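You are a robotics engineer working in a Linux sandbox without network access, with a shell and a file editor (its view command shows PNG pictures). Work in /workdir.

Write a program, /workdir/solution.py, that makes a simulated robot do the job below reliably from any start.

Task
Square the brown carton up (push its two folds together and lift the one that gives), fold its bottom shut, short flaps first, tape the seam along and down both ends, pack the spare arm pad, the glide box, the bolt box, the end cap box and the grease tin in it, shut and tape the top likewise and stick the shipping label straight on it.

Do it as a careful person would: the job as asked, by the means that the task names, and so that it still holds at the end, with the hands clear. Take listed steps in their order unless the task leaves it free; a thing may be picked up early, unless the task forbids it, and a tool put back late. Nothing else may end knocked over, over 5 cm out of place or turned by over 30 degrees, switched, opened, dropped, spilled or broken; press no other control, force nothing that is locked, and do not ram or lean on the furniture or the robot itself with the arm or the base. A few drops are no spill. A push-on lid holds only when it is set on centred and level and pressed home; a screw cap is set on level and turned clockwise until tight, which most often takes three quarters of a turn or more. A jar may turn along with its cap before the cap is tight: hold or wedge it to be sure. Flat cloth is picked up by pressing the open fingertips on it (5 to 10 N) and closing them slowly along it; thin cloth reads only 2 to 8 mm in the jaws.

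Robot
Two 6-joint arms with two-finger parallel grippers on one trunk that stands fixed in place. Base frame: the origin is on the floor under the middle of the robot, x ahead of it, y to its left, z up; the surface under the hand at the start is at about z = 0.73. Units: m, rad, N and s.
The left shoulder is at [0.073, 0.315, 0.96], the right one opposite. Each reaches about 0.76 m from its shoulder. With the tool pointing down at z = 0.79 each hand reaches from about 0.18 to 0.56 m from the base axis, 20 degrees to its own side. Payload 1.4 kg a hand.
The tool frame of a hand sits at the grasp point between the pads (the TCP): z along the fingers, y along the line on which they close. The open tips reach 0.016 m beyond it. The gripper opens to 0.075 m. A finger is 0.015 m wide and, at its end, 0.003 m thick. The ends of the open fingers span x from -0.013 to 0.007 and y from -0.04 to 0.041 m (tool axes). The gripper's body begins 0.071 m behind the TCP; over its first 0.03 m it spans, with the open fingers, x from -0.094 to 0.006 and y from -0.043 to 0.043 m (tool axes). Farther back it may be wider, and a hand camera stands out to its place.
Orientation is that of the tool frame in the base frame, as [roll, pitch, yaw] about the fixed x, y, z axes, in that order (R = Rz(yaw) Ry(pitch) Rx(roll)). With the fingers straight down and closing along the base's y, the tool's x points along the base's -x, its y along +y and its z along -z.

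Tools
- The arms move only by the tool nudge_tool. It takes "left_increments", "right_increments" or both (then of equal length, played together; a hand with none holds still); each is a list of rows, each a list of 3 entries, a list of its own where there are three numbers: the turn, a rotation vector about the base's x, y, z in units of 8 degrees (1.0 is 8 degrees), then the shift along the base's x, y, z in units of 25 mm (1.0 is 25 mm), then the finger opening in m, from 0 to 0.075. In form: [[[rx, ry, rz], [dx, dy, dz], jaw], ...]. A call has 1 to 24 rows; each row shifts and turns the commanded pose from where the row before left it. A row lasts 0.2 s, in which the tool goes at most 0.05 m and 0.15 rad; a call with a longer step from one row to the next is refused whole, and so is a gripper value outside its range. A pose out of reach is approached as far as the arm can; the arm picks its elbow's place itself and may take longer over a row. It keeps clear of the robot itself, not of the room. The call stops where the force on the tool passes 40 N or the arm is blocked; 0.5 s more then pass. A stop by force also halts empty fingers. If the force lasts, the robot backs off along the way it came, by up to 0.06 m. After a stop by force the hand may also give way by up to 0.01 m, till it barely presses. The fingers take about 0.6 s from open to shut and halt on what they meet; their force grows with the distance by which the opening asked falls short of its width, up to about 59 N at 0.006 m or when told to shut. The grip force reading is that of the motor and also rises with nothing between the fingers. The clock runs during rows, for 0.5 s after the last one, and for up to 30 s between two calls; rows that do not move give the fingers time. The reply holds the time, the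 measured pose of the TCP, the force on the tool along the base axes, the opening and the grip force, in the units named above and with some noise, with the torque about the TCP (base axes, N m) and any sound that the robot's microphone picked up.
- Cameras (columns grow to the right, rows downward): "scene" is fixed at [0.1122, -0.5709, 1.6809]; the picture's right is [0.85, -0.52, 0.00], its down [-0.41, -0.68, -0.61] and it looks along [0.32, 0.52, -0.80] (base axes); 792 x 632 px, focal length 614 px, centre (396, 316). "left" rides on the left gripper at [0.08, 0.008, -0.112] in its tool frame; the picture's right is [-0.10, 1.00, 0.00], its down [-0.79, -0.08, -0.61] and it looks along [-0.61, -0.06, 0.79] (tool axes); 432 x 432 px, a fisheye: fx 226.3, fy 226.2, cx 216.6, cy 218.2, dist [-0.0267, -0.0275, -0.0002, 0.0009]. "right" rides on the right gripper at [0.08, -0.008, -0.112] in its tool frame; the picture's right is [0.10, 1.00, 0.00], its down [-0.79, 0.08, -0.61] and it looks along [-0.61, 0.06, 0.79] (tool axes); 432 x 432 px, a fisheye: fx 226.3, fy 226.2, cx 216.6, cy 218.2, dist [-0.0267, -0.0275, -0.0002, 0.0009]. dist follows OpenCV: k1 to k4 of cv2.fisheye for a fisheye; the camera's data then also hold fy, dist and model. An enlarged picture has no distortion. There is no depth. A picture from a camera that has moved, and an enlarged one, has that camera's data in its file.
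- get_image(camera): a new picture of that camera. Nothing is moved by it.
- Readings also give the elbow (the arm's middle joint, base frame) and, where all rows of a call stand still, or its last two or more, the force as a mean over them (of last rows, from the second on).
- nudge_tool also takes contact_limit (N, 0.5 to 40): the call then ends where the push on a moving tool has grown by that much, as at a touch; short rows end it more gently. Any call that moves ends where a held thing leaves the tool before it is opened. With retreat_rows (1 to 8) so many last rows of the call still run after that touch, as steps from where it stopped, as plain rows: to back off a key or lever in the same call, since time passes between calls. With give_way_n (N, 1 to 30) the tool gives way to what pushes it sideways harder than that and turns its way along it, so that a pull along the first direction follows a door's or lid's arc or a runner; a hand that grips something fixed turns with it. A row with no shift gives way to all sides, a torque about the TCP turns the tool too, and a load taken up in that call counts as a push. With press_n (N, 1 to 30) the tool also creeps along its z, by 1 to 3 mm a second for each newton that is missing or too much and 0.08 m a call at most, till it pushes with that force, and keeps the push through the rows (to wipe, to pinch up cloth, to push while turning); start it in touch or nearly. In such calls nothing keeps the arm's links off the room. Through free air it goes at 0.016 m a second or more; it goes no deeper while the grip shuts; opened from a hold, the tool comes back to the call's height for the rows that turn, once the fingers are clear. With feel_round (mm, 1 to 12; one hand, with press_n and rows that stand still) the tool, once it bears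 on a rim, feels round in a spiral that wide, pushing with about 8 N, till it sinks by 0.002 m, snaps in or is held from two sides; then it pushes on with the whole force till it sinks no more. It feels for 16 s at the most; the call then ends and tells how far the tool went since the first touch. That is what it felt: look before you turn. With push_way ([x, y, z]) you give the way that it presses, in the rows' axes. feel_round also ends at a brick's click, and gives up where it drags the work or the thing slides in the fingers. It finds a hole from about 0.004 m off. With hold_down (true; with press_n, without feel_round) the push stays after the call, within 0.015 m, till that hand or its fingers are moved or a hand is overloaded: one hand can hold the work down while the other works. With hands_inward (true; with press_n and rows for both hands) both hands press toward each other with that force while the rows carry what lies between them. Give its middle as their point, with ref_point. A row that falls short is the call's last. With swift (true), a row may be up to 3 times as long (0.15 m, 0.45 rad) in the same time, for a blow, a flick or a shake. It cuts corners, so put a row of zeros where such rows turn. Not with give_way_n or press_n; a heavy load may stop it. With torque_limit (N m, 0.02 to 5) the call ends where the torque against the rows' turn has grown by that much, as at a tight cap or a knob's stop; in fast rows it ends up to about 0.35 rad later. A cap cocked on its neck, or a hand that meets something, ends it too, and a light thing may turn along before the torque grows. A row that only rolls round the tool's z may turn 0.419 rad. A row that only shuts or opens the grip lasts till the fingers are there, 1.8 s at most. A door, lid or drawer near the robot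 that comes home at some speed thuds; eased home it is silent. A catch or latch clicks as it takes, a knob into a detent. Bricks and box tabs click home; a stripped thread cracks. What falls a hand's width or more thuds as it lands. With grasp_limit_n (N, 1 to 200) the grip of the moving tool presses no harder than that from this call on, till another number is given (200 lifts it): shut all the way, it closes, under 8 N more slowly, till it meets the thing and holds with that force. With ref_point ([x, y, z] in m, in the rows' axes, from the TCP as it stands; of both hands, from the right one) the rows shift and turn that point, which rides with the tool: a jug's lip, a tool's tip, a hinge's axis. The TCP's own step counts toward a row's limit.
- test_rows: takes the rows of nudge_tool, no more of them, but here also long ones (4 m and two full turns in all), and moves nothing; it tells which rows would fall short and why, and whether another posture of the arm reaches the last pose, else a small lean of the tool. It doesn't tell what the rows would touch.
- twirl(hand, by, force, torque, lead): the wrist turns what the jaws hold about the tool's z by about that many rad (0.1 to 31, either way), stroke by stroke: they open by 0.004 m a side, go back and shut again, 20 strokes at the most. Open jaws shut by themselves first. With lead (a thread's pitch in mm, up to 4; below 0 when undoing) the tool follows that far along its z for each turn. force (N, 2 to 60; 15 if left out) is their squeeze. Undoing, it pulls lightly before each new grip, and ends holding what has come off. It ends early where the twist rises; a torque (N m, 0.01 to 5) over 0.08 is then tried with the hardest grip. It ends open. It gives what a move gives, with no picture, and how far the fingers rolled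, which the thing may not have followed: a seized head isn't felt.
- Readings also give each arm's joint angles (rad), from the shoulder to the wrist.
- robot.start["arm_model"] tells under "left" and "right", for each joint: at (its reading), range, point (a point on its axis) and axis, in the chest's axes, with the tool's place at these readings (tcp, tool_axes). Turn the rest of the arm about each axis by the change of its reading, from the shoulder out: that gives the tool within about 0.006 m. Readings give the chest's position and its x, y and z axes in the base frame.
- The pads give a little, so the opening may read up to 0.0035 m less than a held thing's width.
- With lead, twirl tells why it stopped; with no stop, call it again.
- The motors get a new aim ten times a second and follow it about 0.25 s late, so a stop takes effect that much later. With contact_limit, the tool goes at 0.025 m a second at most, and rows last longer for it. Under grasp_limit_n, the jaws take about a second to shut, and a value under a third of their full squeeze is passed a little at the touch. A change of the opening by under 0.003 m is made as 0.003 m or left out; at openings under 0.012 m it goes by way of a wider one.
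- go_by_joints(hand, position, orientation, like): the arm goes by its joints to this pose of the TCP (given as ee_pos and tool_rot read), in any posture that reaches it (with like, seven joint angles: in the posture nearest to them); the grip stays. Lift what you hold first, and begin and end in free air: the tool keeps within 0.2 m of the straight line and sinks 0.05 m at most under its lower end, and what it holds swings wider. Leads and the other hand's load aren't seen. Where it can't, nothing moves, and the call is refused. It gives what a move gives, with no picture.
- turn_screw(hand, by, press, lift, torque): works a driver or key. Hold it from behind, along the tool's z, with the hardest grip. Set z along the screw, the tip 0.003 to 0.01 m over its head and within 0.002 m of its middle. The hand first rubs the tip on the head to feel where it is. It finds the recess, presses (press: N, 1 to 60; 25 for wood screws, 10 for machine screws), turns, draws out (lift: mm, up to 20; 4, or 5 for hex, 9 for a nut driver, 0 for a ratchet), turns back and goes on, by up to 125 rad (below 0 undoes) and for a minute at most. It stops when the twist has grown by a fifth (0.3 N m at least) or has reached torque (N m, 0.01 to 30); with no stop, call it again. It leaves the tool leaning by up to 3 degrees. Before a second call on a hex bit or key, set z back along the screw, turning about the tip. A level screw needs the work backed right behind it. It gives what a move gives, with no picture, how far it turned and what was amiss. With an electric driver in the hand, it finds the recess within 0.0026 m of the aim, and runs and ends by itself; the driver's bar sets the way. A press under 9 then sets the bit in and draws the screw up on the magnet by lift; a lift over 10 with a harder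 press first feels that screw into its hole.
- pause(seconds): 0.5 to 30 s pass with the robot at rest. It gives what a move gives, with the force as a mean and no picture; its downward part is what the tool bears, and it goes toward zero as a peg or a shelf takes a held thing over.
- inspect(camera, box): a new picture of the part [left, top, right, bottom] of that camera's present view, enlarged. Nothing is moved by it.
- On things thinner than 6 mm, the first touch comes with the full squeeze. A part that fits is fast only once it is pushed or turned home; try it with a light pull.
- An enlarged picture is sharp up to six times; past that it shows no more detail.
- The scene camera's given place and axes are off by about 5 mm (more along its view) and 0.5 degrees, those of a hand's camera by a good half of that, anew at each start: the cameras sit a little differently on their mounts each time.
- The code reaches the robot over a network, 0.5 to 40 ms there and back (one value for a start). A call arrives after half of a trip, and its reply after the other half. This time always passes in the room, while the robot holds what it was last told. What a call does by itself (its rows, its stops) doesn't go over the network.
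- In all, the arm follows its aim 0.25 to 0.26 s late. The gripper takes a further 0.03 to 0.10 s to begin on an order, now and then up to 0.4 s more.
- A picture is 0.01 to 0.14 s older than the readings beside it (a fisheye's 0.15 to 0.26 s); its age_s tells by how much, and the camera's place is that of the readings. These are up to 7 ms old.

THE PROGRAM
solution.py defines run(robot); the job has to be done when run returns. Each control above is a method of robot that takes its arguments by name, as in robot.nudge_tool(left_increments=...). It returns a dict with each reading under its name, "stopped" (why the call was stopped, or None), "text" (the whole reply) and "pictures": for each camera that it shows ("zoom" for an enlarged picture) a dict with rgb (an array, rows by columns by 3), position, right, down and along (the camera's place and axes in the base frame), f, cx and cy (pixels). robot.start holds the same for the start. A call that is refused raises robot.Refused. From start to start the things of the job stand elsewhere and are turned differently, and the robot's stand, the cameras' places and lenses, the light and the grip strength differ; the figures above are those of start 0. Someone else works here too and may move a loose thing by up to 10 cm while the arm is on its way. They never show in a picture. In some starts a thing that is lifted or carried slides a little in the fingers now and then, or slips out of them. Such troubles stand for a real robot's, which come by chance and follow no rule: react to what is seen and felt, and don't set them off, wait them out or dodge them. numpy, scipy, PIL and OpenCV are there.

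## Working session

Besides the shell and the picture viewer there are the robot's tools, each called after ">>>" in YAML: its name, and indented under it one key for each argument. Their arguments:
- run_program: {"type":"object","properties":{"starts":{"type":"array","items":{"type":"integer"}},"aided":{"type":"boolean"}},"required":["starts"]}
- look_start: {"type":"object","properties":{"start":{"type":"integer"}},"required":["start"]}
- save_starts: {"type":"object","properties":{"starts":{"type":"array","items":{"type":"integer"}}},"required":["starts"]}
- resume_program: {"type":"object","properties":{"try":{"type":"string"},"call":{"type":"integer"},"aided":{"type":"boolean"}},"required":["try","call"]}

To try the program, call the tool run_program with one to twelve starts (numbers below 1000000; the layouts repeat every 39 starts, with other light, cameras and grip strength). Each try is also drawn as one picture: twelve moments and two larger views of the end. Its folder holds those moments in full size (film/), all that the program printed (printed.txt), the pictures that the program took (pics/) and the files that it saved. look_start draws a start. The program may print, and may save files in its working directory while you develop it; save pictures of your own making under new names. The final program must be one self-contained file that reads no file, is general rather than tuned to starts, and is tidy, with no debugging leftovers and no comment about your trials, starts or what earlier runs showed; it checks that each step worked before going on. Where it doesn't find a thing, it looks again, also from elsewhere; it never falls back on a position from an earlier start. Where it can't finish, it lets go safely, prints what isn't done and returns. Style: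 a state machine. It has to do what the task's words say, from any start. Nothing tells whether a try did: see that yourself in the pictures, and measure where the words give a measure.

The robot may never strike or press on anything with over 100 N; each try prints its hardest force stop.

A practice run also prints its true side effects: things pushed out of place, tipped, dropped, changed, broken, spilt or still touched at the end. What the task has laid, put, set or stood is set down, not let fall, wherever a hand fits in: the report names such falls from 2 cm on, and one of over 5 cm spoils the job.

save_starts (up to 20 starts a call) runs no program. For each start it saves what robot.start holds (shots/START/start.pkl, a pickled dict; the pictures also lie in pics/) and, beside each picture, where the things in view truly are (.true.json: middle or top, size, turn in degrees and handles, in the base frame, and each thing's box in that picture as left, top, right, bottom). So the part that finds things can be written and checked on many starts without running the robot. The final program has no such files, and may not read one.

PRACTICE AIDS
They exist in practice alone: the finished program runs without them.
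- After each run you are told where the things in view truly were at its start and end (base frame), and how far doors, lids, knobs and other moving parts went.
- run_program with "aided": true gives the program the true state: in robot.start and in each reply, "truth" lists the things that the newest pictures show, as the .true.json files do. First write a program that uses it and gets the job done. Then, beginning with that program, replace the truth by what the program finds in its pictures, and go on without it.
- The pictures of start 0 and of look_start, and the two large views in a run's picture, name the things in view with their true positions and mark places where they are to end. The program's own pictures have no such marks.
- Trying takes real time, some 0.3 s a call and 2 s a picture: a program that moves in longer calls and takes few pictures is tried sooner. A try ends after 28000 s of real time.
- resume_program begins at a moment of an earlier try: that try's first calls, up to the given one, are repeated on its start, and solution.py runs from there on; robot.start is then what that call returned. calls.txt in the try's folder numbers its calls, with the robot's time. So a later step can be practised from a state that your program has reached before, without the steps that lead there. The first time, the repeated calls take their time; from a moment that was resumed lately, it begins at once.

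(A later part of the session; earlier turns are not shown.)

```bash
cd /workdir; wc -l src/*.py; cat src/job.py
```

```text
  315 src/arms.py
   57 src/body.py
  188 src/eyes.py
  119 src/geometry.py
  694 src/job.py
  109 src/poses.py
  108 src/shapes.py
  262 src/vision.py
 1852 total


# ---------------------------------------------------------------- the job

LEANS = range(4, 60, 2)
TUBE_X, PIVOT, RETRIES = 0.548, 0.036, 1
# For each thing that is picked up: its width between the jaws, its weight and the squeeze that it bears.
HANDLING = {'gun': (0.022, 4.3, 200), 'spare arm pad': (0.048, 2.0, 12), 'glide box': (0.05, 2.4, 12),
            'bolt box': (0.04, 1.0, 12), 'grease tin': (0.052, 1.0, 12), 'end cap box': (0.055, 2.0, 12)}
# The load goes in as two stacks in the middle, out of the flaps' way: how far across, how high, turned by how much.
PACKING = {'spare arm pad': (0.034, 0.0, 90), 'glide box': (-0.034, 0.0, 90), 'bolt box': (0.034, 0.024, 90),
           'grease tin': (-0.034, 0.038, 90), 'end cap box': (0.034, 0.054, 0)}


class Job:
    """The states of the job: each does one step, checks it and names the next."""

    def __init__(self, robot):
        self.arms = Arms(robot)
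        self.eyes = Eyes(robot, self.arms)
        self.home, self.packed, self.tries = {}, [], Counter()

    def travel(self, goals, jaws=None):
        held = [self.arms[hand].held.name for hand in HANDS if self.arms[hand].held]
        self.arms.travel(goals, self.eyes.parts(*held), jaws)

    def park(self, *hands):
        self.travel({hand: park(hand) for hand in hands})

    def look_at_carton(self, *hands, **unsure):
        views = self.eyes.overlook(self.eyes.carton.middle()[:3, 3], 0.3) + self.eyes.look(*hands)
        return self.eyes.find_carton(views, **unsure)

    def look_at(self, name, *hands):
        return self.eyes.find(name, self.eyes.overlook(self.eyes.things[name][:3, 3], 0.25) + self.eyes.look(*hands))

    def expect(self, **changes):
        """Notes what a move should have made of the carton, for the next look to start from."""
        self.eyes.carton = self.eyes.carton._replace(**changes)

    def corridor(self, x):
        """The place midway between the two boards at x, turned along them."""
        lines = []
        for name, side in (('order board', 1), ('packing board', -1)):
            board = self.eyes.things[name]
            slope = np.tan(heading(board))
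            across = SHAPES[name][0].half[1] * np.hypot(1, slope)
            lines.append((board[1, 3] + slope * (x - board[0, 3]) - side * across, np.arctan(slope)))
        return level(x, *np.mean(lines, 0))

    def station(self):
        """Where the carton stands while it is shut and taped: there both hands get at its flaps and its seam."""
        x, y = 0.46 if self.packed else 0.405, np.clip(self.corridor(0.45)[1, 3], -0.05, 0.04)
        return level(x, y, (54 + 130 * y) * DEG)

    def gun_rest(self):
        """Where the gun lies between its uses: on its board and across the arm, so that it can be taken either way round."""
        things, rests = self.eyes.things, []
        for across in np.linspace(-0.005, 0.035, 9):
            x, y, z = apply(things['packing board'], (-0.115, across, BOARD + GUN_HEIGHT))
            bearing = np.arctan2(y - SHOULDER['right'][1], x - SHOULDER['right'][0])
            rests.append(level(x, y, bearing + 67 * DEG, z) @ shift(-SHAPES['gun'][0].pose[:3, 3] * [1, 1, 0]))
        return max(rests, key=lambda rest: min(clearance(moved(rest, GUN_BALLS), placed(things['feeder'], SHAPES['feeder'])), 0.01))

    def take(self, hand, name, grips):
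        """Picks a thing up from above, by that one of the grips which the arm reaches best."""
        arms, arm = self.arms, self.arms[hand]
        width, weight, squeeze = HANDLING[name]
        pose, seen = None, self.eyes.things[name]
        while pose is None or pieces_between(pose, seen, 0.02, 0.25) > 1:
            pose = seen
            grip = arm.easiest(lambda grip: pose @ grip, grips, 0.5)
            self.travel({hand: arm.above(pose @ grip, 0.08)}, {hand: min(width + 0.028, 0.075)})
            seen = self.look_at(name, hand)
        for height, step in ((0.035, 0.03), (0.0, 0.012)):
            arms.move({hand: raised(seen @ grip, height)}, step)
            arms.settle(hand)
        arms.stay(5, jaws={hand: 0}, grasp_limit_n=squeeze)
        say('grip', hand)  # dev
        if abs(arms.opening(hand) - width) > 0.006:
            raise Trouble(f'the jaws missed the {name}')
        balls = GUN_BALLS if name == 'gun' else cover(SHAPES[name][0])
        arm.held = Held(name, inv(arms.pose(hand)) @ seen, balls, weight)
        arms.move({hand: arm.above(arm.goal, 0.05)})

    def put(self, hand, pose, wider):
        """Sets down what a hand holds close over its place, and opens the jaws by so much."""
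        arms, arm = self.arms, self.arms[hand]
        name, goal = arm.held.name, pose @ inv(arm.held.pose)
        arms.move({hand: raised(goal, 0.012)}, 0.018)
        arms.settle(hand)
        arms.move({hand: raised(goal, -0.003)}, 0.006)
        say('set', hand)  # dev
        self.eyes.things[name], arm.held, arm.point = pose, None, TIP * Z
        arms.stay(3, jaws={hand: HANDLING[name][0] + wider})

    def put_gun(self, pose):
        arm = self.arms['right']
        self.travel(dict(right=arm.above(pose @ inv(arm.held.pose), 0.05)))
        self.eyes.find_held('right', self.eyes.overlook(pose[:3, 3], 0.25) + self.eyes.look('right'))
        self.put('right', pose, 0.028)
        self.arms.move(dict(right=arm.above(arm.goal, 0.08)))
        if pieces_between(self.look_at('gun', 'right'), pose, 0.03, 0.3) > 1:
            raise Trouble("the gun doesn't lie where it was set")

    def haul(self, spots, start, goal, press):
        """Takes a thing over the table from start to goal by fingertips at spots(hand, place), which push as press() tells."""
        arms, hands = self.arms, list(press())

        def lags():
            return np.array([(arms[h].goal - arms.pose(h))[:3, 3] * [1, 1, 0] for h in hands])

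        arms.play({h: [spots(h, start)] * 3 for h in hands}, pushes=press())
        count, at_rest, pulls = pieces_between(start, goal, 0.03, 0.15), lags(), np.zeros((len(hands), 3))
        for k in range(count + 4):
            places = [blend(start, goal, min(1, (k + i / 3) / count)) for i in (1, 2, 3)]
            arms.play({h: [spots(h, place) for place in places] for h in hands}, rest=0,
                      pushes={h: press()[h] + pull for h, pull in zip(hands, pulls)})
            note('  haul', lag=((lags() - at_rest) * 1000).round()[:, :2].ravel(), pull=pulls[:, :2].ravel())  # dev
            if k >= count - 1 and np.abs(lags() - at_rest).max() < 0.006:
                break
            pulls = np.clip(pulls + 90 * (lags() - at_rest), -9, 9)
        arms.ease_off(*hands)

    def drag(self, spots, start, goal, press):
        """Drags a flat thing under fingertips that spots(hand, place, height) sets on it."""
        arms = self.arms
        arms.move({h: [spots(h, start, 0.015), spots(h, start, -0.002)] for h in press}, 0.012)
        self.haul(lambda h, place: spots(h, place, -0.002), start, goal, lambda: {h: -press[h] * Z for h in press})
        arms.move({h: arms[h].above(arms.pose(h), 0.05) for h in press})

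    def move_board(self, goal, spot, press):
        """Drags the order board, with what lies on it, under a fingertip set so far ahead of its middle."""
        arm, things = self.arms['left'], self.eyes.things
        before = things['order board']
        spot *= np.sign(before[0, 0])

        def tip(hand, place, height):
            point = apply(place, (spot, 0, BOARD + height))
            return arm.eased(lambda lean: slanted(hand, np.eye(4), point, lean, 0, Y if goal[1, 3] < 0.33 else -Y))

        self.travel(dict(left=tip('left', before, 0.06)), dict(left=0))
        self.drag(tip, self.look_at('order board', 'left'), goal, dict(left=press))
        for name in ITEMS[len(self.packed):]:
            things[name] = goal @ inv(before) @ things[name]
        things['order board'] = goal
        found = self.look_at('order board', 'left')
        for name in ITEMS[len(self.packed):]:
            things[name] = found @ inv(goal) @ things[name]
        if pieces_between(found, goal, 0.03, 0.4) > 1:
            raise Trouble("the order board didn't follow")

    def clasp(self, height, goal, goal_height):
        """Sets both hands' fingertips on the long walls of the standing carton. Returns their poses by place and height."""
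        arms, place = self.arms, self.eyes.carton.place
        ends = ((place, height), (goal, goal_height))
        swings = {h: arms[h].easiest(lambda s: [on_long_wall(h, *end, s) for end in ends], sorted(range(-40, 75, 5), key=lambda s: abs(s - first)))
                  for h, first in (('left', 45), ('right', 20))}

        def tips(hand, place, height, out=0.0, spin=0):
            return on_long_wall(hand, place, height, swings[hand] - SIDE[hand] * spin, out)

        self.travel({h: tips(h, place, height + 0.02, 0.03) for h in HANDS}, dict(left=0, right=0))
        place = self.look_at_carton(*HANDS, flaps=0.05).place
        arms.move({h: tips(h, place, height, 0.015) for h in HANDS})
        arms.settle(*HANDS)
        arms.move({h: tips(h, place, height) for h in HANDS}, 0.008)
        return tips

    def inward(self, force):
        """Pushes of the two hands toward each other."""
        way = unit(self.arms.tip('right') - self.arms.tip('left'))
        return dict(left=force * way, right=-force * way)

    def unclasp(self):
        arms, out = self.arms, self.inward(-0.025)
        arms.ease_off(*HANDS)
        arms.move({h: [shift(out[h] + up * Z) @ arms[h].goal for up in (0.003, 0.03)] for h in HANDS})

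    def slide(self, goal):
        """Slides the standing carton to a place, unless it is there."""
        for _ in range(3):
            if pieces_between(self.look_at_carton(flaps=0.05).place, goal, 0.012, 0.09) == 1:
                return
            tips = self.clasp(0.08, goal, 0.08)
            self.haul(lambda h, place: tips(h, place, 0.08), self.eyes.carton.place, goal, lambda: self.inward(8))
            self.unclasp()
            self.expect(place=goal)
        if pieces_between(self.look_at_carton(flaps=0.05).place, goal, 0.025, 0.17) > 1:
            raise Trouble("the carton doesn't slide to its place")

    def roomiest(self, places, others):
        """The first of some places at which the standing carton has room beside the other things."""
        rim = edge_points(box(shift(0, 0, 0.02), (WIDTH + 2 * CARD, 2 * END, 0.03), BROWN), 0.02)[0]
        return max(places, key=lambda place: min(clearance(moved(place, np.column_stack([rim, 0 * rim[:, 0]])), others), 0.02))

    def survey(self):
        """Finds everything, and learns from the same pictures how arms and cameras stray."""
        arms, eyes = self.arms, self.eyes
        self.park(*HANDS)
        views = eyes.look(*CAMERAS)
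        eyes.first_look(views)
        eyes.calibrate(views, (14, 10, 7, 5, 3))
        eyes.find_small_things(views)
        middle = eyes.carton.middle()[:3, 3]
        for view in SURVEY:
            self.travel({h: arms[h].eased(lambda more: survey_pose(h, middle, view, more), range(0, 50, 5)) for h in HANDS})
            views += eyes.look(*HANDS)
        self.travel({hand: park(hand) for hand in HANDS}, dict(left=0, right=0))
        eyes.calibrate(views, (10, 7, 5, 3))
        eyes.find_small_things(views[:3] + views[-2:])
        met = eyes.calibrate(views, (4, 3, 2, 1.5, 1.3))
        note('survey', met=met, views=views)  # dev
        if met < WELL_MET:
            raise Trouble("the pictures don't agree")
        return 'turn_gun'

    def turn_gun(self):
        """Turns the gun on its board, out of the carton's way and to where it can be taken for taping."""
        if not self.arms['right'].held:
            self.take('right', 'gun', [CARRYING_GRIP])
            self.home.setdefault('gun', self.eyes.things['gun'])
        self.put_gun(self.gun_rest())
        return 'centre'

    def centre(self):
        """Drags the flat carton to the middle between the boards, where there is room at both folds."""
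        arms = self.arms
        place = self.look_at_carton().place
        goal = self.corridor(TUBE_X) @ shift(0, WIDTH / 2 - 0.004, 0)
        spots = dict(left=(-0.02, 0.07, 0.01), right=(-0.02, -0.13, 0.014))

        def tips(hand, place, height, lean=None):
            return slanted(hand, place, spots[hand] + height * Z, lean or leans[hand], 10)

        leans = {h: arms[h].easiest(lambda lean: [tips(h, p, 0.04, lean) for p in (place, goal)], LEANS) for h in HANDS}
        self.travel({h: tips(h, place, 0.04) for h in HANDS}, dict(left=0, right=0))
        self.drag(tips, self.look_at_carton(*HANDS).place, shift(0.012 * X) @ goal, dict(left=4, right=4))
        self.expect(place=goal)
        if pieces_between(self.look_at_carton(*HANDS).place, goal, 0.02, 0.1) > 1:
            raise Trouble("the carton isn't between the boards")
        return 'squeeze'

    def at_fold(self, hand, place, y, z):
        """Shut fingertips beside the lying carton, toed in so that one corner of them meets its fold."""
        tilt, toe = dict(left=(24, 8), right=(16, -4))[hand]
        toed = place @ shift(-0.03, y, 0) @ turn(toe * DEG * Z)
        return self.arms[hand].eased(lambda lean: slanted(hand, toed, z * Z, lean, tilt), LEANS)

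    def touch_down(self, place, spots):
        """Sets fingertips on the table beside the carton's folds, and tells where they are from its place."""
        arms = self.arms
        arms.move({h: self.at_fold(h, place, y, 0.02) for h, y in spots.items()})
        arms.settle(*spots)
        arms.move({h: self.at_fold(h, place, y, -0.002) for h, y in spots.items()}, 0.008)
        arms.stay(2, pushes={h: -3 * Z for h in spots})
        return {h: apply(inv(place), arms.tip(h)) for h in spots}

    def squeeze(self):
        """Pushes the folds together till the carton gives, and lifts the right one."""
        arms, spots = self.arms, dict(left=LEFT_FOLD + 0.008, right=RIGHT_FOLD - 0.01)
        self.travel({h: self.at_fold(h, self.eyes.carton.place, spots[h], 0.035) for h in HANDS}, dict(left=0, right=0))
        place = self.look_at_carton(*HANDS).place
        floor = self.touch_down(place, spots)['right'][2]

        def at(hand):
            return apply(inv(place), arms.tip(hand))

        # Only a push on the lower edge of the upper layer opens the carton: any higher or lower just tilts it.
        aim = floor + 0.012
        for _ in range(4):
            arms.move(dict(right=[self.at_fold('right', place, RIGHT_FOLD - out, aim) for out in (0.013, 0.008)]), 0.005,
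                      pushes=dict(right=0 * Z))
            arms.move(dict(right=self.at_fold('right', place, RIGHT_FOLD + 0.009, aim)), 0.005)
            too_high = at('right')[2] - floor - 0.0102
            note('clamp', left=at('left') * 1000, right=at('right') * 1000, floor=floor * 1000, over=(at('right')[2] - floor) * 1000, span=(at('left') - at('right'))[1] * 1000)  # dev
< truncated lines 287-426 >
...ook_at_carton(*HANDS, opening=0.03, flaps=0.1).flaps[1::2].min() < 80 * DEG:
            raise Trouble('a short flap springs up too far')
        return 'fold_long'

    def fold_long(self):
        """Folds the long flaps by turns, each hand bracing the carton against the other, and creases them."""
        arms, centre = self.arms, self.eyes.carton.centre()

        def at(hand, angle, reach, *more):
            return arms[hand].eased(lambda lean: on_long_flap(hand, centre, angle, reach, lean, *more))

        self.travel(dict(left=at('left', 0, 0.075, 0.025), right=at('right', 0, 0.052, 0.025)), dict(left=0, right=0))
        centre = self.look_at_carton(*HANDS, flaps=0.05).centre()
        arms.move(dict(left=at('left', 0, 0.075, 0.02), right=at('right', 0, 0.052, 0.02)))
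        # For the back flap and then the front one: its angle, how far from its crease it is pushed, and how hard.
        keys = np.array([(0, 0.075, 0, 0, 0.05, 0), (16, 0.075, 5.2, 10, 0.05, 5), (34, 0.074, 5.4, 10, 0.05, 4.5),
                         (24, 0.074, 2, 4, 0.05, 2), (24, 0.05, 2, 4, 0.075, 1.5), (30, 0.05, 6, 16, 0.075, 5.2),
                         (30, 0.05, 5, 50, 0.072, 5.5), (30, 0.072, 4, 48, 0.072, 5), (50, 0.07, 5.6, 52, 0.07, 5.6),
                         (70, 0.067, 5.8, 70, 0.067, 5.8), (90, 0.066, 6, 90, 0.066, 6)]).reshape(-1, 2, 3)
        for a, b in zip(keys, keys[1:]):
            rows = dict(zip(HANDS, np.linspace(a, b, int(max(np.abs(b - a)[:, 0].max(), 12) / 4) + 1)[1:].swapaxes(0, 1)))
            arms.play({h: [at(h, angle, reach) for angle, reach, _ in rows[h]] for h in HANDS}, rest=0,
                      pushes={h: [-push * (SIDE[h] * np.cos(angle * DEG) * centre[:3, 0] + np.sin(angle * DEG) * Z)
                                  for angle, _, push in rows[h]] for h in HANDS})
            if b[0, 0] in (34, 50, 90) or b[1, 0] == 50:  # dev
                peek('stroke %d %d' % (b[0, 0], b[1, 0]))  # dev
        arms.wait(15)
        arms.move({h: [shift(SIDE[h] * out * centre[:3, 0] + up * Z) @ arms[h].goal for out, up in ((0.015, 0.04), (0.03, 0.08))]
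                   for h in HANDS}, pushes={h: 0 * Z for h in HANDS})
        guesses = [self.eyes.carton._replace(flaps=vec(a, 90, a, 90) * DEG) for a in (10, 50)]
        if self.look_at_carton(*HANDS, guesses=guesses, flaps=0.15).flaps[::2].min() < 35 * DEG:
            raise Trouble("a long flap didn't fold")
        return 'tape'

    def tape(self):
        """Holds the long flaps shut and runs the gun up one end, along the seam and down the other end."""
        arms, eyes, gun = self.arms, self.eyes, self.arms['right']
        if not gun.held:
            self.park('left')
            self.take('right', 'gun', [TAPING_GRIP])
        centre, steer, wall, top = eyes.carton.centre(), 0.0, END + ROLLER_RADIUS, LID + ROLLER_RADIUS

        def aim(y, z, pitch):
            return rolling(centre @ shift(steer, 0, 0), y, z, pitch) @ inv(gun.held.pose)

        def look():
            views = eyes.overlook(centre[:3, 3], 0.35) + eyes.look(*HANDS)
            eyes.find_held('right', views)
            gun.point = apply(gun.held.pose, ROLLER)
            return eyes.find_carton(views, flaps=0.05).centre()

        def roll(stations, push, hold=None):
            """Takes the roller through stations (y, z, pitch) with a push (y, z), steering it onto the seam."""
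            nonlocal steer
            pushes = dict(right=centre[:3, 1:3] @ push)
            if hold:
                pushes['left'] = centre[:3, 1:3] @ hold
            for station in stations:
                arms.move({**{h: arms[h].goal for h in pushes}, 'right': aim(*station)}, 0.012, pushes=pushes, rest=1)
                off = apply(inv(centre), arms.tip('right'))
                steer = np.clip(steer - 0.5 * off[0], -0.03, 0.03)
                note('  roll', at=(off * 1000).round(), steer=round(steer * 1000), F=centre[:3, :3].T @ arms.force('right'), heard=arms.heard[-1])  # dev

        self.travel(dict(left=raised(on_both_flaps(centre, 52)[0], 0.035), right=aim(-wall - 0.035, 0.02, 88)), dict(left=0.072))
        centre = look()
        arms.move(dict(left=raised(on_both_flaps(centre, 52)[0], 0.025)))
        arms.settle('left')
        angles = np.arange(48, 93, 4)
        poses, jaws = zip(*(on_both_flaps(centre, a) for a in angles))
        arms.play(dict(left=poses), dict(left=jaws), dict(left=-np.outer(np.interp(angles, (52, 90), (0, 13)), Z)))
        self.expect(flaps=np.full(4, np.pi / 2))
        centre = look()
        arms.move(dict(right=aim(-wall - 0.01, 0.001, 88)))
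        arms.settle('right')
        heard = len(arms.heard)
        roll([(-wall, 0.001, 88)], (3, 0), (-1.5, -13))
        roll([(-wall, z, 88) for z in np.linspace(0.001, 0.05, 6)], (6, 0.5), (-3, -13))
        roll([(-wall, LID + 0.004, 88)], (1, 0), (0, -13))
        roll([(-END - 0.006, top + 0.002, 86), (-END + 0.008, top + 0.002, 84)], (0, 0))
        roll([(y, top, 82) for y in np.linspace(-0.115, -0.01, 11)], (1, -7))
        arms.move(dict(left=shift(0.02 * centre[:3, 1] + 0.03 * Z) @ arms['left'].goal), pushes=dict(left=0 * Z))
        arms.move(dict(left=brace(centre, 0.03)), jaws=dict(left=0))
        centre = look()
        arms.move(dict(left=brace(centre, 0.003)), 0.01)
        arms.stay(2, pushes=dict(left=-12 * Z))
        roll([(y, top, np.interp(y, (0, 0.12), (78, 36))) for y in np.linspace(0, 0.115, 12)], (1, -7))
        roll([(0.117, top, 36), (END + 0.006, top + 0.002, 34), (wall + 0.002, LID + 0.002, 32), (wall + 0.002, LID - 0.008, 32)], (0, 0))
        roll([(wall, LID - 0.008, 32)], (-3, 0), (1.5, -12))
        roll(np.linspace((wall, LID - 0.008, 32), (wall, -0.003, 38), 6), (-6, -0.5), (3, -12))
        for pitch in range(42, 75, 4):
            roll([(wall, -0.003, pitch)], (-5, 0))
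            if 'snap' in arms.heard[-1]:
                break
        note('taped', rips=sum('rip' in sound for sound in arms.heard[heard:]), snaps=sum('snap' in sound for sound in arms.heard[heard:]))  # dev
        roll([(wall + 0.025, 0.005, 45)], (0, 0), (0, -12))
        arms.move(dict(left=brace(centre, 0.04)), pushes=dict(left=0 * Z))
        self.park('left')
        arms.move(dict(right=aim(wall + 0.025, 0.11, 45)))
        return 'lay_gun'

    def lay_gun(self):
        """Lays the gun on its board, turned as it was taken."""
        self.put_gun(self.gun_rest())
        self.look_at_carton('left', flaps=0.1)
        return 'turn_over' if self.eyes.carton.stance == ON_FLAPS else 'turn_carton'

    def turn_over(self):
        """Lifts the carton by two points below its middle, so that it swings bottom down, and sets it down."""
        arms, eyes = self.arms, self.eyes
        grip, high = CREASES[0] + FLAP - PIVOT, 0.178
        goal = self.station()
        tips = self.clasp(grip, goal, high)
        place = eyes.carton.place
        arms.stay(3, pushes=self.inward(10))
        arms.move({h: [tips(h, place, grip + 0.024), tips(h, goal, grip + 0.044, 0, 10)] for h in HANDS}, 0.012)
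        arms.move({h: tips(h, goal, high, 0, 15) for h in HANDS}, 0.008)
        arms.wait(2)
        say('up')  # dev
        peek('up')  # dev
        arms.move({h: tips(h, goal, 0.12, 0, 15) for h in HANDS}, 0.012)
        arms.move({h: tips(h, goal, LID + PIVOT - 0.003, 0, 15) for h in HANDS}, 0.008)
        say('down')  # dev
        self.unclasp()
        guesses = [eyes.carton._replace(place=goal, stance=ON_BOTTOM, flaps=np.zeros(4)), eyes.carton._replace(place=goal)]
        if self.look_at_carton(*HANDS, guesses=guesses, flaps=0.05).stance != ON_BOTTOM:
            raise Trouble("the carton didn't turn over")
        return 'fetch_board'

    def fetch_board(self):
        """Brings the carton and the order board to where the left hand reaches straight down to both."""
        things = self.eyes.things
        board = self.look_at('order board')
        self.home.setdefault('order board', board)
        too_far = max(np.linalg.norm((things[name][:3, 3] - SHOULDER['left'])[:2]) for name in ITEMS[len(self.packed):]) - 0.49
        goal = shift(-max(too_far, 0), 0, 0) @ board
        boards = placed(goal, SHAPES['order board']) + self.eyes.parts('carton')
        self.slide(self.roomiest([level(0.375, y, (49 + 100 * y) * DEG) for y in np.linspace(0.04, -0.05, 10)], boards))
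        self.park('right')
        if too_far > 0.01:
            self.move_board(goal, -0.153, 12)
        return 'pack'

    def pack(self):
        """Takes the next thing from the order board and sets it in the carton."""
        arms, eyes, arm, name = self.arms, self.eyes, self.arms['left'], ITEMS[len(self.packed)]
        across, height, yaw = PACKING[name]
        if not arm.held:
            grip = tool((0.008, 0, 2 * SHAPES[name][0].half[2] + 0.001), -Z, -X)
            self.take('left', name, [turn((yaw + a) * DEG * Z) @ grip for a in range(90, 450, 90 if SHAPES[name][0].disc else 180)])

        def spot():
            place = eyes.carton.place @ shift(across, 0, 2 * CARD + height)
            return level(*place[:2, 3], heading(place @ tool(0 * Z, -Z, Y) @ arm.held.pose), place[2, 3])

        def over(pose, *heights):
            return [arm.above(pose, TABLE + z - pose[2, 3]) for z in heights]

        self.travel(dict(left=over(spot() @ inv(arm.held.pose), 0.24)[0]))
        views = eyes.overlook(eyes.carton.middle()[:3, 3], 0.3) + eyes.look('left')
        eyes.find_held('left', views)
        eyes.find_carton(views, flaps=0.05)
        arms.move(dict(left=over(spot() @ inv(arm.held.pose), 0.24, 0.21)))
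        arms.settle('left')
        arms.move(dict(left=over(spot() @ inv(arm.held.pose), 0.18, 0.15, 0.125)), 0.018)
        self.put('left', spot(), 0.01)
        arms.move(dict(left=over(arm.goal, 0.125, 0.15, 0.18)), 0.02)
        inside = apply(inv(eyes.carton.place), eyes.find(name, eyes.look('left'))[:3, 3])
        arms.move(dict(left=over(arm.goal, 0.23)))
        if abs(inside[0]) > WIDTH / 2 or abs(inside[1]) > LENGTH / 2:
            raise Trouble(f"the {name} isn't in the carton")
        self.packed.append(name)
        del eyes.things[name]
        return 'pack' if len(self.packed) < len(ITEMS) else 'return_board'

    def return_board(self):
        """Pushes the order board back, and slides the carton to the station."""
        home = self.home['order board']
        if pieces_between(self.look_at('order board'), home, 0.015, 0.4) > 1:
            self.move_board(home, 0.0, 7)
        self.slide(self.station())
        return 'fold_short'

    def turn_carton(self):
        """Turns the carton's seam toward the robot, as the label will lie in the hand."""
        y = np.clip(self.corridor(0.48)[1, 3], -0.06, 0.04)
        self.slide(level(0.48, y, (98 + 100 * y) * DEG))
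        self.park('left')
        return 'return_gun'

    def return_gun(self):
        """Turns the gun back to how it lay."""
        if not self.arms['right'].held:
            self.take('right', 'gun', [CARRYING_GRIP])
        self.put_gun(self.home['gun'])
        return 'label'

    def label(self):
        """Draws the label off its feeder and lays it on the carton, beside the seam."""
        arms, eyes, label = self.arms, self.eyes, self.eyes.things['label']

        def spot():
            return eyes.carton.centre() @ shift(-0.04, 0, LID) @ turn(-np.pi / 2 * Z)

        def at(label, back, up, grip):
            return label @ shift(-back, 0, up) @ grip

        grips = [label_grip(slope, yaw) for slope in (20, 28, 36, 44) for yaw in (0, -8, -16, 8)]
        grip = arms['right'].easiest(lambda grip: [at(label, 0.045, 0.01, grip), at(spot(), 0.04, 0.01, grip)], grips)
        self.travel(dict(right=at(label, 0.045, 0.02, grip)), dict(right=0.03))
        label = self.look_at('label', 'right')
        for back in (0.03, 0.0):
            arms.move(dict(right=at(label, back, 0, grip)), 0.01)
            arms.settle('right')
        arms.stay(5, jaws=dict(right=0), grasp_limit_n=20)
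        say('pinch', 'right')  # dev
        arms.move(dict(right=[at(label, 0.02, 0.015, grip), at(label, 0.04, 0.04, grip)]), 0.008)
        arms.move(dict(right=at(label, 0.04, 0.11, grip)))
        arms.move(dict(right=at(spot(), 0, 0.095, grip)))
        self.look_at_carton('right')
        arms.move(dict(right=at(spot(), 0, 0.07, grip)))
        arms.settle('right')
        peek('over', 0.15)  # dev
        arms.move(dict(right=at(spot(), 0, 0.007, grip)), 0.008)
        peek('down', 0.15)  # dev
        arms.stay(3, jaws=dict(right=0.008))
        arms.move(dict(right=[at(spot(), 0.03, 0.01, grip), at(spot(), 0.04, 0.06, grip)]), 0.008)
        eyes.things['label'] = spot()
        return 'press_label'

    def press_label(self):
        """Presses the label down from end to end, and checks that it sits straight."""
        arms, eyes = self.arms, self.eyes

        def tips(along, height):
            return arms['right'].eased(lambda lean: slanted('right', eyes.things['label'], (along, 0, height), lean, 0))

        self.travel(dict(right=tips(0, 0.06)), dict(right=0.045))
        label = self.look_at('label', 'right')
        for along in (0, 0.042, -0.042):
            arms.move(dict(right=[tips(along, 0.015), tips(along, -0.002)]), 0.015)
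            arms.stay(3, pushes=dict(right=-8 * Z))
            arms.move(dict(right=tips(along, 0.015)), pushes=dict(right=0 * Z))
        self.park(*HANDS)
        if abs((inv(self.look_at_carton().place) @ label)[0, 0]) > np.sin(10 * DEG):
            print("The label doesn't sit straight.")
        return None

    def recover(self):
        """Takes the pushes off, lets go of all but a held thing, and draws the hands back."""
        arms = self.arms
        for arm in arms.arm.values():
            if arm.held and arms.opening(arm.hand) < HANDLING[arm.held.name][0] - 0.008:
                self.eyes.things[arm.held.name] = self.eyes.things[arm.held.name]
                arm.held = None
            arm.point = TIP * Z
        arms.ease_off(*HANDS)
        arms.stay(3, jaws={h: arms[h].jaw if arms[h].held else min(arms.opening(h) + 0.012, 0.075) for h in HANDS})
        arms.move({h: [arms[h].above(arms[h].goal @ shift(0, 0, -0.02), up) for up in (0.01, 0.06)] for h in HANDS}, 0.02)
        self.park(*HANDS)


AFTER_TROUBLE = {'fold_long': 'fold_short'}


def run(robot):
    job, state = Job(robot), 'survey'
    job, state = spy(job, state)  # dev
    while state:
        try:
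            state = getattr(job, state)()
            state = mark(state)  # dev
        except Trouble as trouble:
            print(f'{state}: {trouble}')
            peek('TROUBLE %s %s' % (state, trouble))  # dev
            job.tries[state] += 1
            job.recover()
            if job.tries[state] > RETRIES:
                return
            state = AFTER_TROUBLE.get(state, state)
```

```bash
cd /workdir; sed -n 283,430p src/job.py
```

```text
            """Lifts the right fold under a push, and tells how much nearer the hands are than that push explains."""
            rights = [self.at_fold('right', place, *(grip + right_fold(a) + 0.00033 * force * Y)[1:]) for a in openings]
            arms.move(dict(left=self.at_fold('left', place, stop[1] - 0.00033 * force, stop[2] - 0.003), right=rights), step,
                      pushes=dict(left=-3 * Z - force * across, right=force * across))
            return np.linalg.norm(stop - grip) - np.linalg.norm(at('left') - at('right')) - 0.0008 * force

        most = min(17 + 4 * self.tries['squeeze'], 29)
        for force, opening in [(4, 2), (7, 3), (7, 11)] + [(force, 11) for force in np.linspace(10, most, most // 3 - 2)]:
            nearer = press(force, [opening])
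            peek('f%d nearer %.1f' % (force, nearer * 1000))  # dev
            if nearer > 0.012:
                raise Trouble('a fingertip slipped off its fold')
        for force, opening in ((12, 16), (10, 22), (7, 35)):
            nearer = press(force, [opening])
        peek('gave nearer %.1f' % (nearer * 1000))  # dev
        if nearer > 0.009:
            press(4, (40, 45, 50), 0.012)
            press(2, range(55, 86, 5), 0.012)
            peek('upright')  # dev
        press(0, range(80 if nearer > 0.009 else 30, 10, -10), 0.025)
        arms.ease_off(*HANDS)
        arms.move(dict(left=raised(arms.pose('left'), 0.04), right=shift(0.04 * Z - 0.015 * across) @ arms.pose('right')))
        guesses = [self.eyes.carton._replace(opening=a * DEG) for a in (4, 20)]
        if self.look_at_carton(*HANDS, guesses=guesses, opening=0.1).opening < 10 * DEG:
            raise Trouble("the carton didn't give")
        return 'square_up'

    def square_up(self):
        """Lifts the right fold till the carton is square, and on past that, so that it stays open."""
        arms, carton = self.arms, self.eyes.carton
        right, start = arms['right'], max(carton.opening / DEG - 5, 12)

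        def held(place, opening, out=0.0):
            return right.eased(lambda lean: cradle(place, opening, lean, out), range(14, 60, 2))

        self.travel(dict(left=self.at_fold('left', carton.place, LEFT_FOLD + 0.008, 0.035),
                         right=raised(held(carton.place, start, 0.02), 0.02)), dict(left=0, right=CRADLE_JAW))
        place = self.look_at_carton(*HANDS, opening=0.05).place
        stop = self.touch_down(place, dict(left=LEFT_FOLD + 0.008))['left']
        arms.move(dict(right=held(place, start, 0.02)), 0.015)
        arms.move(dict(right=held(place, start, -0.005)), 0.01)
        place, across = place @ shift(0, stop[1] - LEFT_FOLD - 0.006, 0), place[:3, 1]
        arms.play(dict(right=[held(place, a) for a in np.arange(start + 3, 62, 4)]), pushes=dict(right=3 * across))
        arms.play(dict(right=[held(place, a) for a in range(62, 91, 4)]), pushes=dict(right=1.5 * across - 2 * Z))
        peek('ninety')  # dev
        arms.move(dict(left=self.at_fold('left', place, LEFT_FOLD + 0.006, 0.018), right=held(place, 90)), 0.008,
                  pushes=dict(left=0 * Z, right=1.5 * across - Z))
        place = place @ shift(0, np.clip(self.station()[1, 3] - place[1, 3], -0.16, 0), 0)
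        arms.move(dict(left=self.at_fold('left', place, LEFT_FOLD + 0.002, 0.018), right=held(place, 90)), 0.012)
        arms.move(dict(right=[held(place, 91), held(place, 92), held(place, 93)]), pushes=dict(right=1.5 * across - 6 * Z))
        peek('shifted')  # dev
        self.expect(place=place, opening=np.pi / 2)
        arms.move(dict(left=self.at_fold('left', place, LEFT_FOLD + 0.025, 0.06)))
        self.park('left')
        peek('alone')  # dev
        arms.play(dict(right=[held(place, a) for a in range(96, 115, 3)]))
        peek('114')  # dev
        arms.play(dict(right=[held(place, a) for a in range(116, 141, 4)]), pushes=dict(right=-2 * Z), rest=10)
        peek('over')  # dev
        arms.play(dict(right=[raised(held(place, a), 0.006) for a in range(136, 110, -4)]), pushes=dict(right=0 * Z), rest=0)
        arms.move(dict(right=right.above(held(place, 111), 0.06)), 0.015)
        guesses = [self.eyes.carton._replace(opening=a * DEG) for a in (40, 60, 80, 100)]
        if not 60 * DEG < self.look_at_carton(*HANDS, guesses=guesses, opening=0.15).opening < 115 * DEG:
            raise Trouble("the carton doesn't stay square")
        return 'stand_up'

    def stand_up(self):
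        """Takes the tube by its two short bottom flaps and stands it at the station, bottom up."""
        arms, carton, end = self.arms, self.eyes.carton, self.station()
        slopes = {h: arms[h].easiest(lambda s: pinch(h, carton.middle(), carton.opening, s, -0.015), range(26, 70, 2), 0.06)
                  for h in HANDS}
        self.travel({h: pinch(h, carton.middle(), carton.opening, slopes[h], -0.015) for h in HANDS}, dict(left=0.04, right=0.04))
        carton = self.look_at_carton(*HANDS, opening=0.1)
        for depth in (-0.01, PINCH_DEPTH):
            arms.move({h: pinch(h, carton.middle(), carton.opening, slopes[h], depth) for h in HANDS}, 0.012)
            arms.settle(*HANDS)
        arms.stay(5, jaws=dict(left=0, right=0), grasp_limit_n=20)
        say('pinch')  # dev
        start = level(*carton.middle()[:2, 3], heading(carton.place))

        def hold(hand, angle, lift):
            return pinch(hand, tipped(start, end, angle, lift), np.pi / 2, slopes[hand])

        def carry(stages):
            arms.move({h: [hold(h, *stage) for stage in stages] for h in HANDS})
            say('carried')  # dev
            peek('carried')  # dev
            if min(map(arms.opening, HANDS)) < 0.001:
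                raise Trouble('a flap slipped out of the jaws')

        carry([(a, 0.015) for a in range(4, 45, 4)] + [(48, 0.008), (50, 0)])
        for hand in HANDS:
            arms.stay(2, jaws={hand: 0.016})
            slopes[hand] = arms[hand].easiest(lambda s: [pinch(hand, tipped(start, end, a, 0.01), np.pi / 2, s) for a in (50, 90)],
                                              sorted(range(-40, 12, 4), key=lambda s: abs(s + 24)))
            arms.move({hand: hold(hand, 50, 0)})
            arms.stay(4, jaws={hand: 0})
        carry([(a, 0.006) for a in range(54, 91, 4)] + [(90, -0.002)])
        arms.stay(2, jaws=dict(left=0.03, right=0.03))
        arms.move({h: arms[h].above(arms[h].goal, 0.04) for h in HANDS})
        self.expect(place=end, stance=ON_FLAPS, opening=np.pi / 2)
        self.look_at_carton(*HANDS, opening=0.15)
        return 'fold_short'

    def fold_short(self):
        """Folds the short flaps in, and keeps them bent well past flat till they hardly spring back."""
        arms, carton = self.arms, self.eyes.carton

        def at(hand, angle, *more):
            return arms[hand].eased(lambda lean: on_short_flap(hand, centre, angle, lean, *more))

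        def reached(hand):
            _, y, z = apply(inv(centre), arms.tip(hand))
            inward, up = LENGTH / 2 - SIDE[hand] * y, z - CREASES[1]
            return (np.arctan2(inward, up) + np.arcsin(0.007 / np.hypot(inward, up))) / DEG

        centre, first = carton.centre(), dict(zip(HANDS, np.clip(carton.flaps[1::2] / DEG, 0, 80)))
        self.travel({h: at(h, first[h], 0.068, 0.025) for h in HANDS}, dict(left=0, right=0))
        centre = self.look_at_carton(*HANDS, opening=0.05).centre()
        arms.move({h: at(h, first[h], 0.068, 0.02) for h in HANDS})
        arms.play({h: [at(h, a) for a in np.linspace(first[h], 140, 29)] for h in HANDS})
        aim = dict(left=150, right=150)
        pushes = {h: 2.5 * unit(SIDE[h] * centre[:3, 1] - 0.8 * Z) for h in HANDS}
        for _ in range(4):
            arms.play({h: [at(h, aim[h])] * 3 for h in HANDS}, pushes=pushes)
            peek('bend %.0f %.0f' % tuple(map(reached, HANDS)))  # dev
            if min(map(reached, HANDS)) > 147:
                break
            aim = {h: aim[h] + np.clip(151 - reached(h), 0, 8) for h in HANDS}
        arms.wait(30)
        peek('held')  # dev
        arms.play({h: [at(h, a) for a in range(140, 59, -10)] for h in HANDS}, pushes={h: 0 * Z for h in HANDS})
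        self.expect(opening=np.pi / 2, flaps=vec(0, 90, 0, 90) * DEG)
        if self.look_at_carton(*HANDS, opening=0.03, flaps=0.1).flaps[1::2].min() < 80 * DEG:
            raise Trouble('a short flap springs up too far')
        return 'fold_long'

    def fold_long(self):
        """Folds the long flaps by turns, each hand bracing the carton against the other, and creases them."""
        arms, centre = self.arms, self.eyes.carton.centre()

        def at(hand, angle, reach, *more):
            return arms[hand].eased(lambda lean: on_long_flap(hand, centre, angle, reach, lean, *more))

        self.travel(dict(left=at('left', 0, 0.075, 0.025), right=at('right', 0, 0.052, 0.025)), dict(left=0, right=0))
        centre = self.look_at_carton(*HANDS, flaps=0.05).centre()
        arms.move(dict(left=at('left', 0, 0.075, 0.02), right=at('right', 0, 0.052, 0.02)))
        # For the back flap and then the front one: its angle, how far from its crease it is pushed, and how hard.
```

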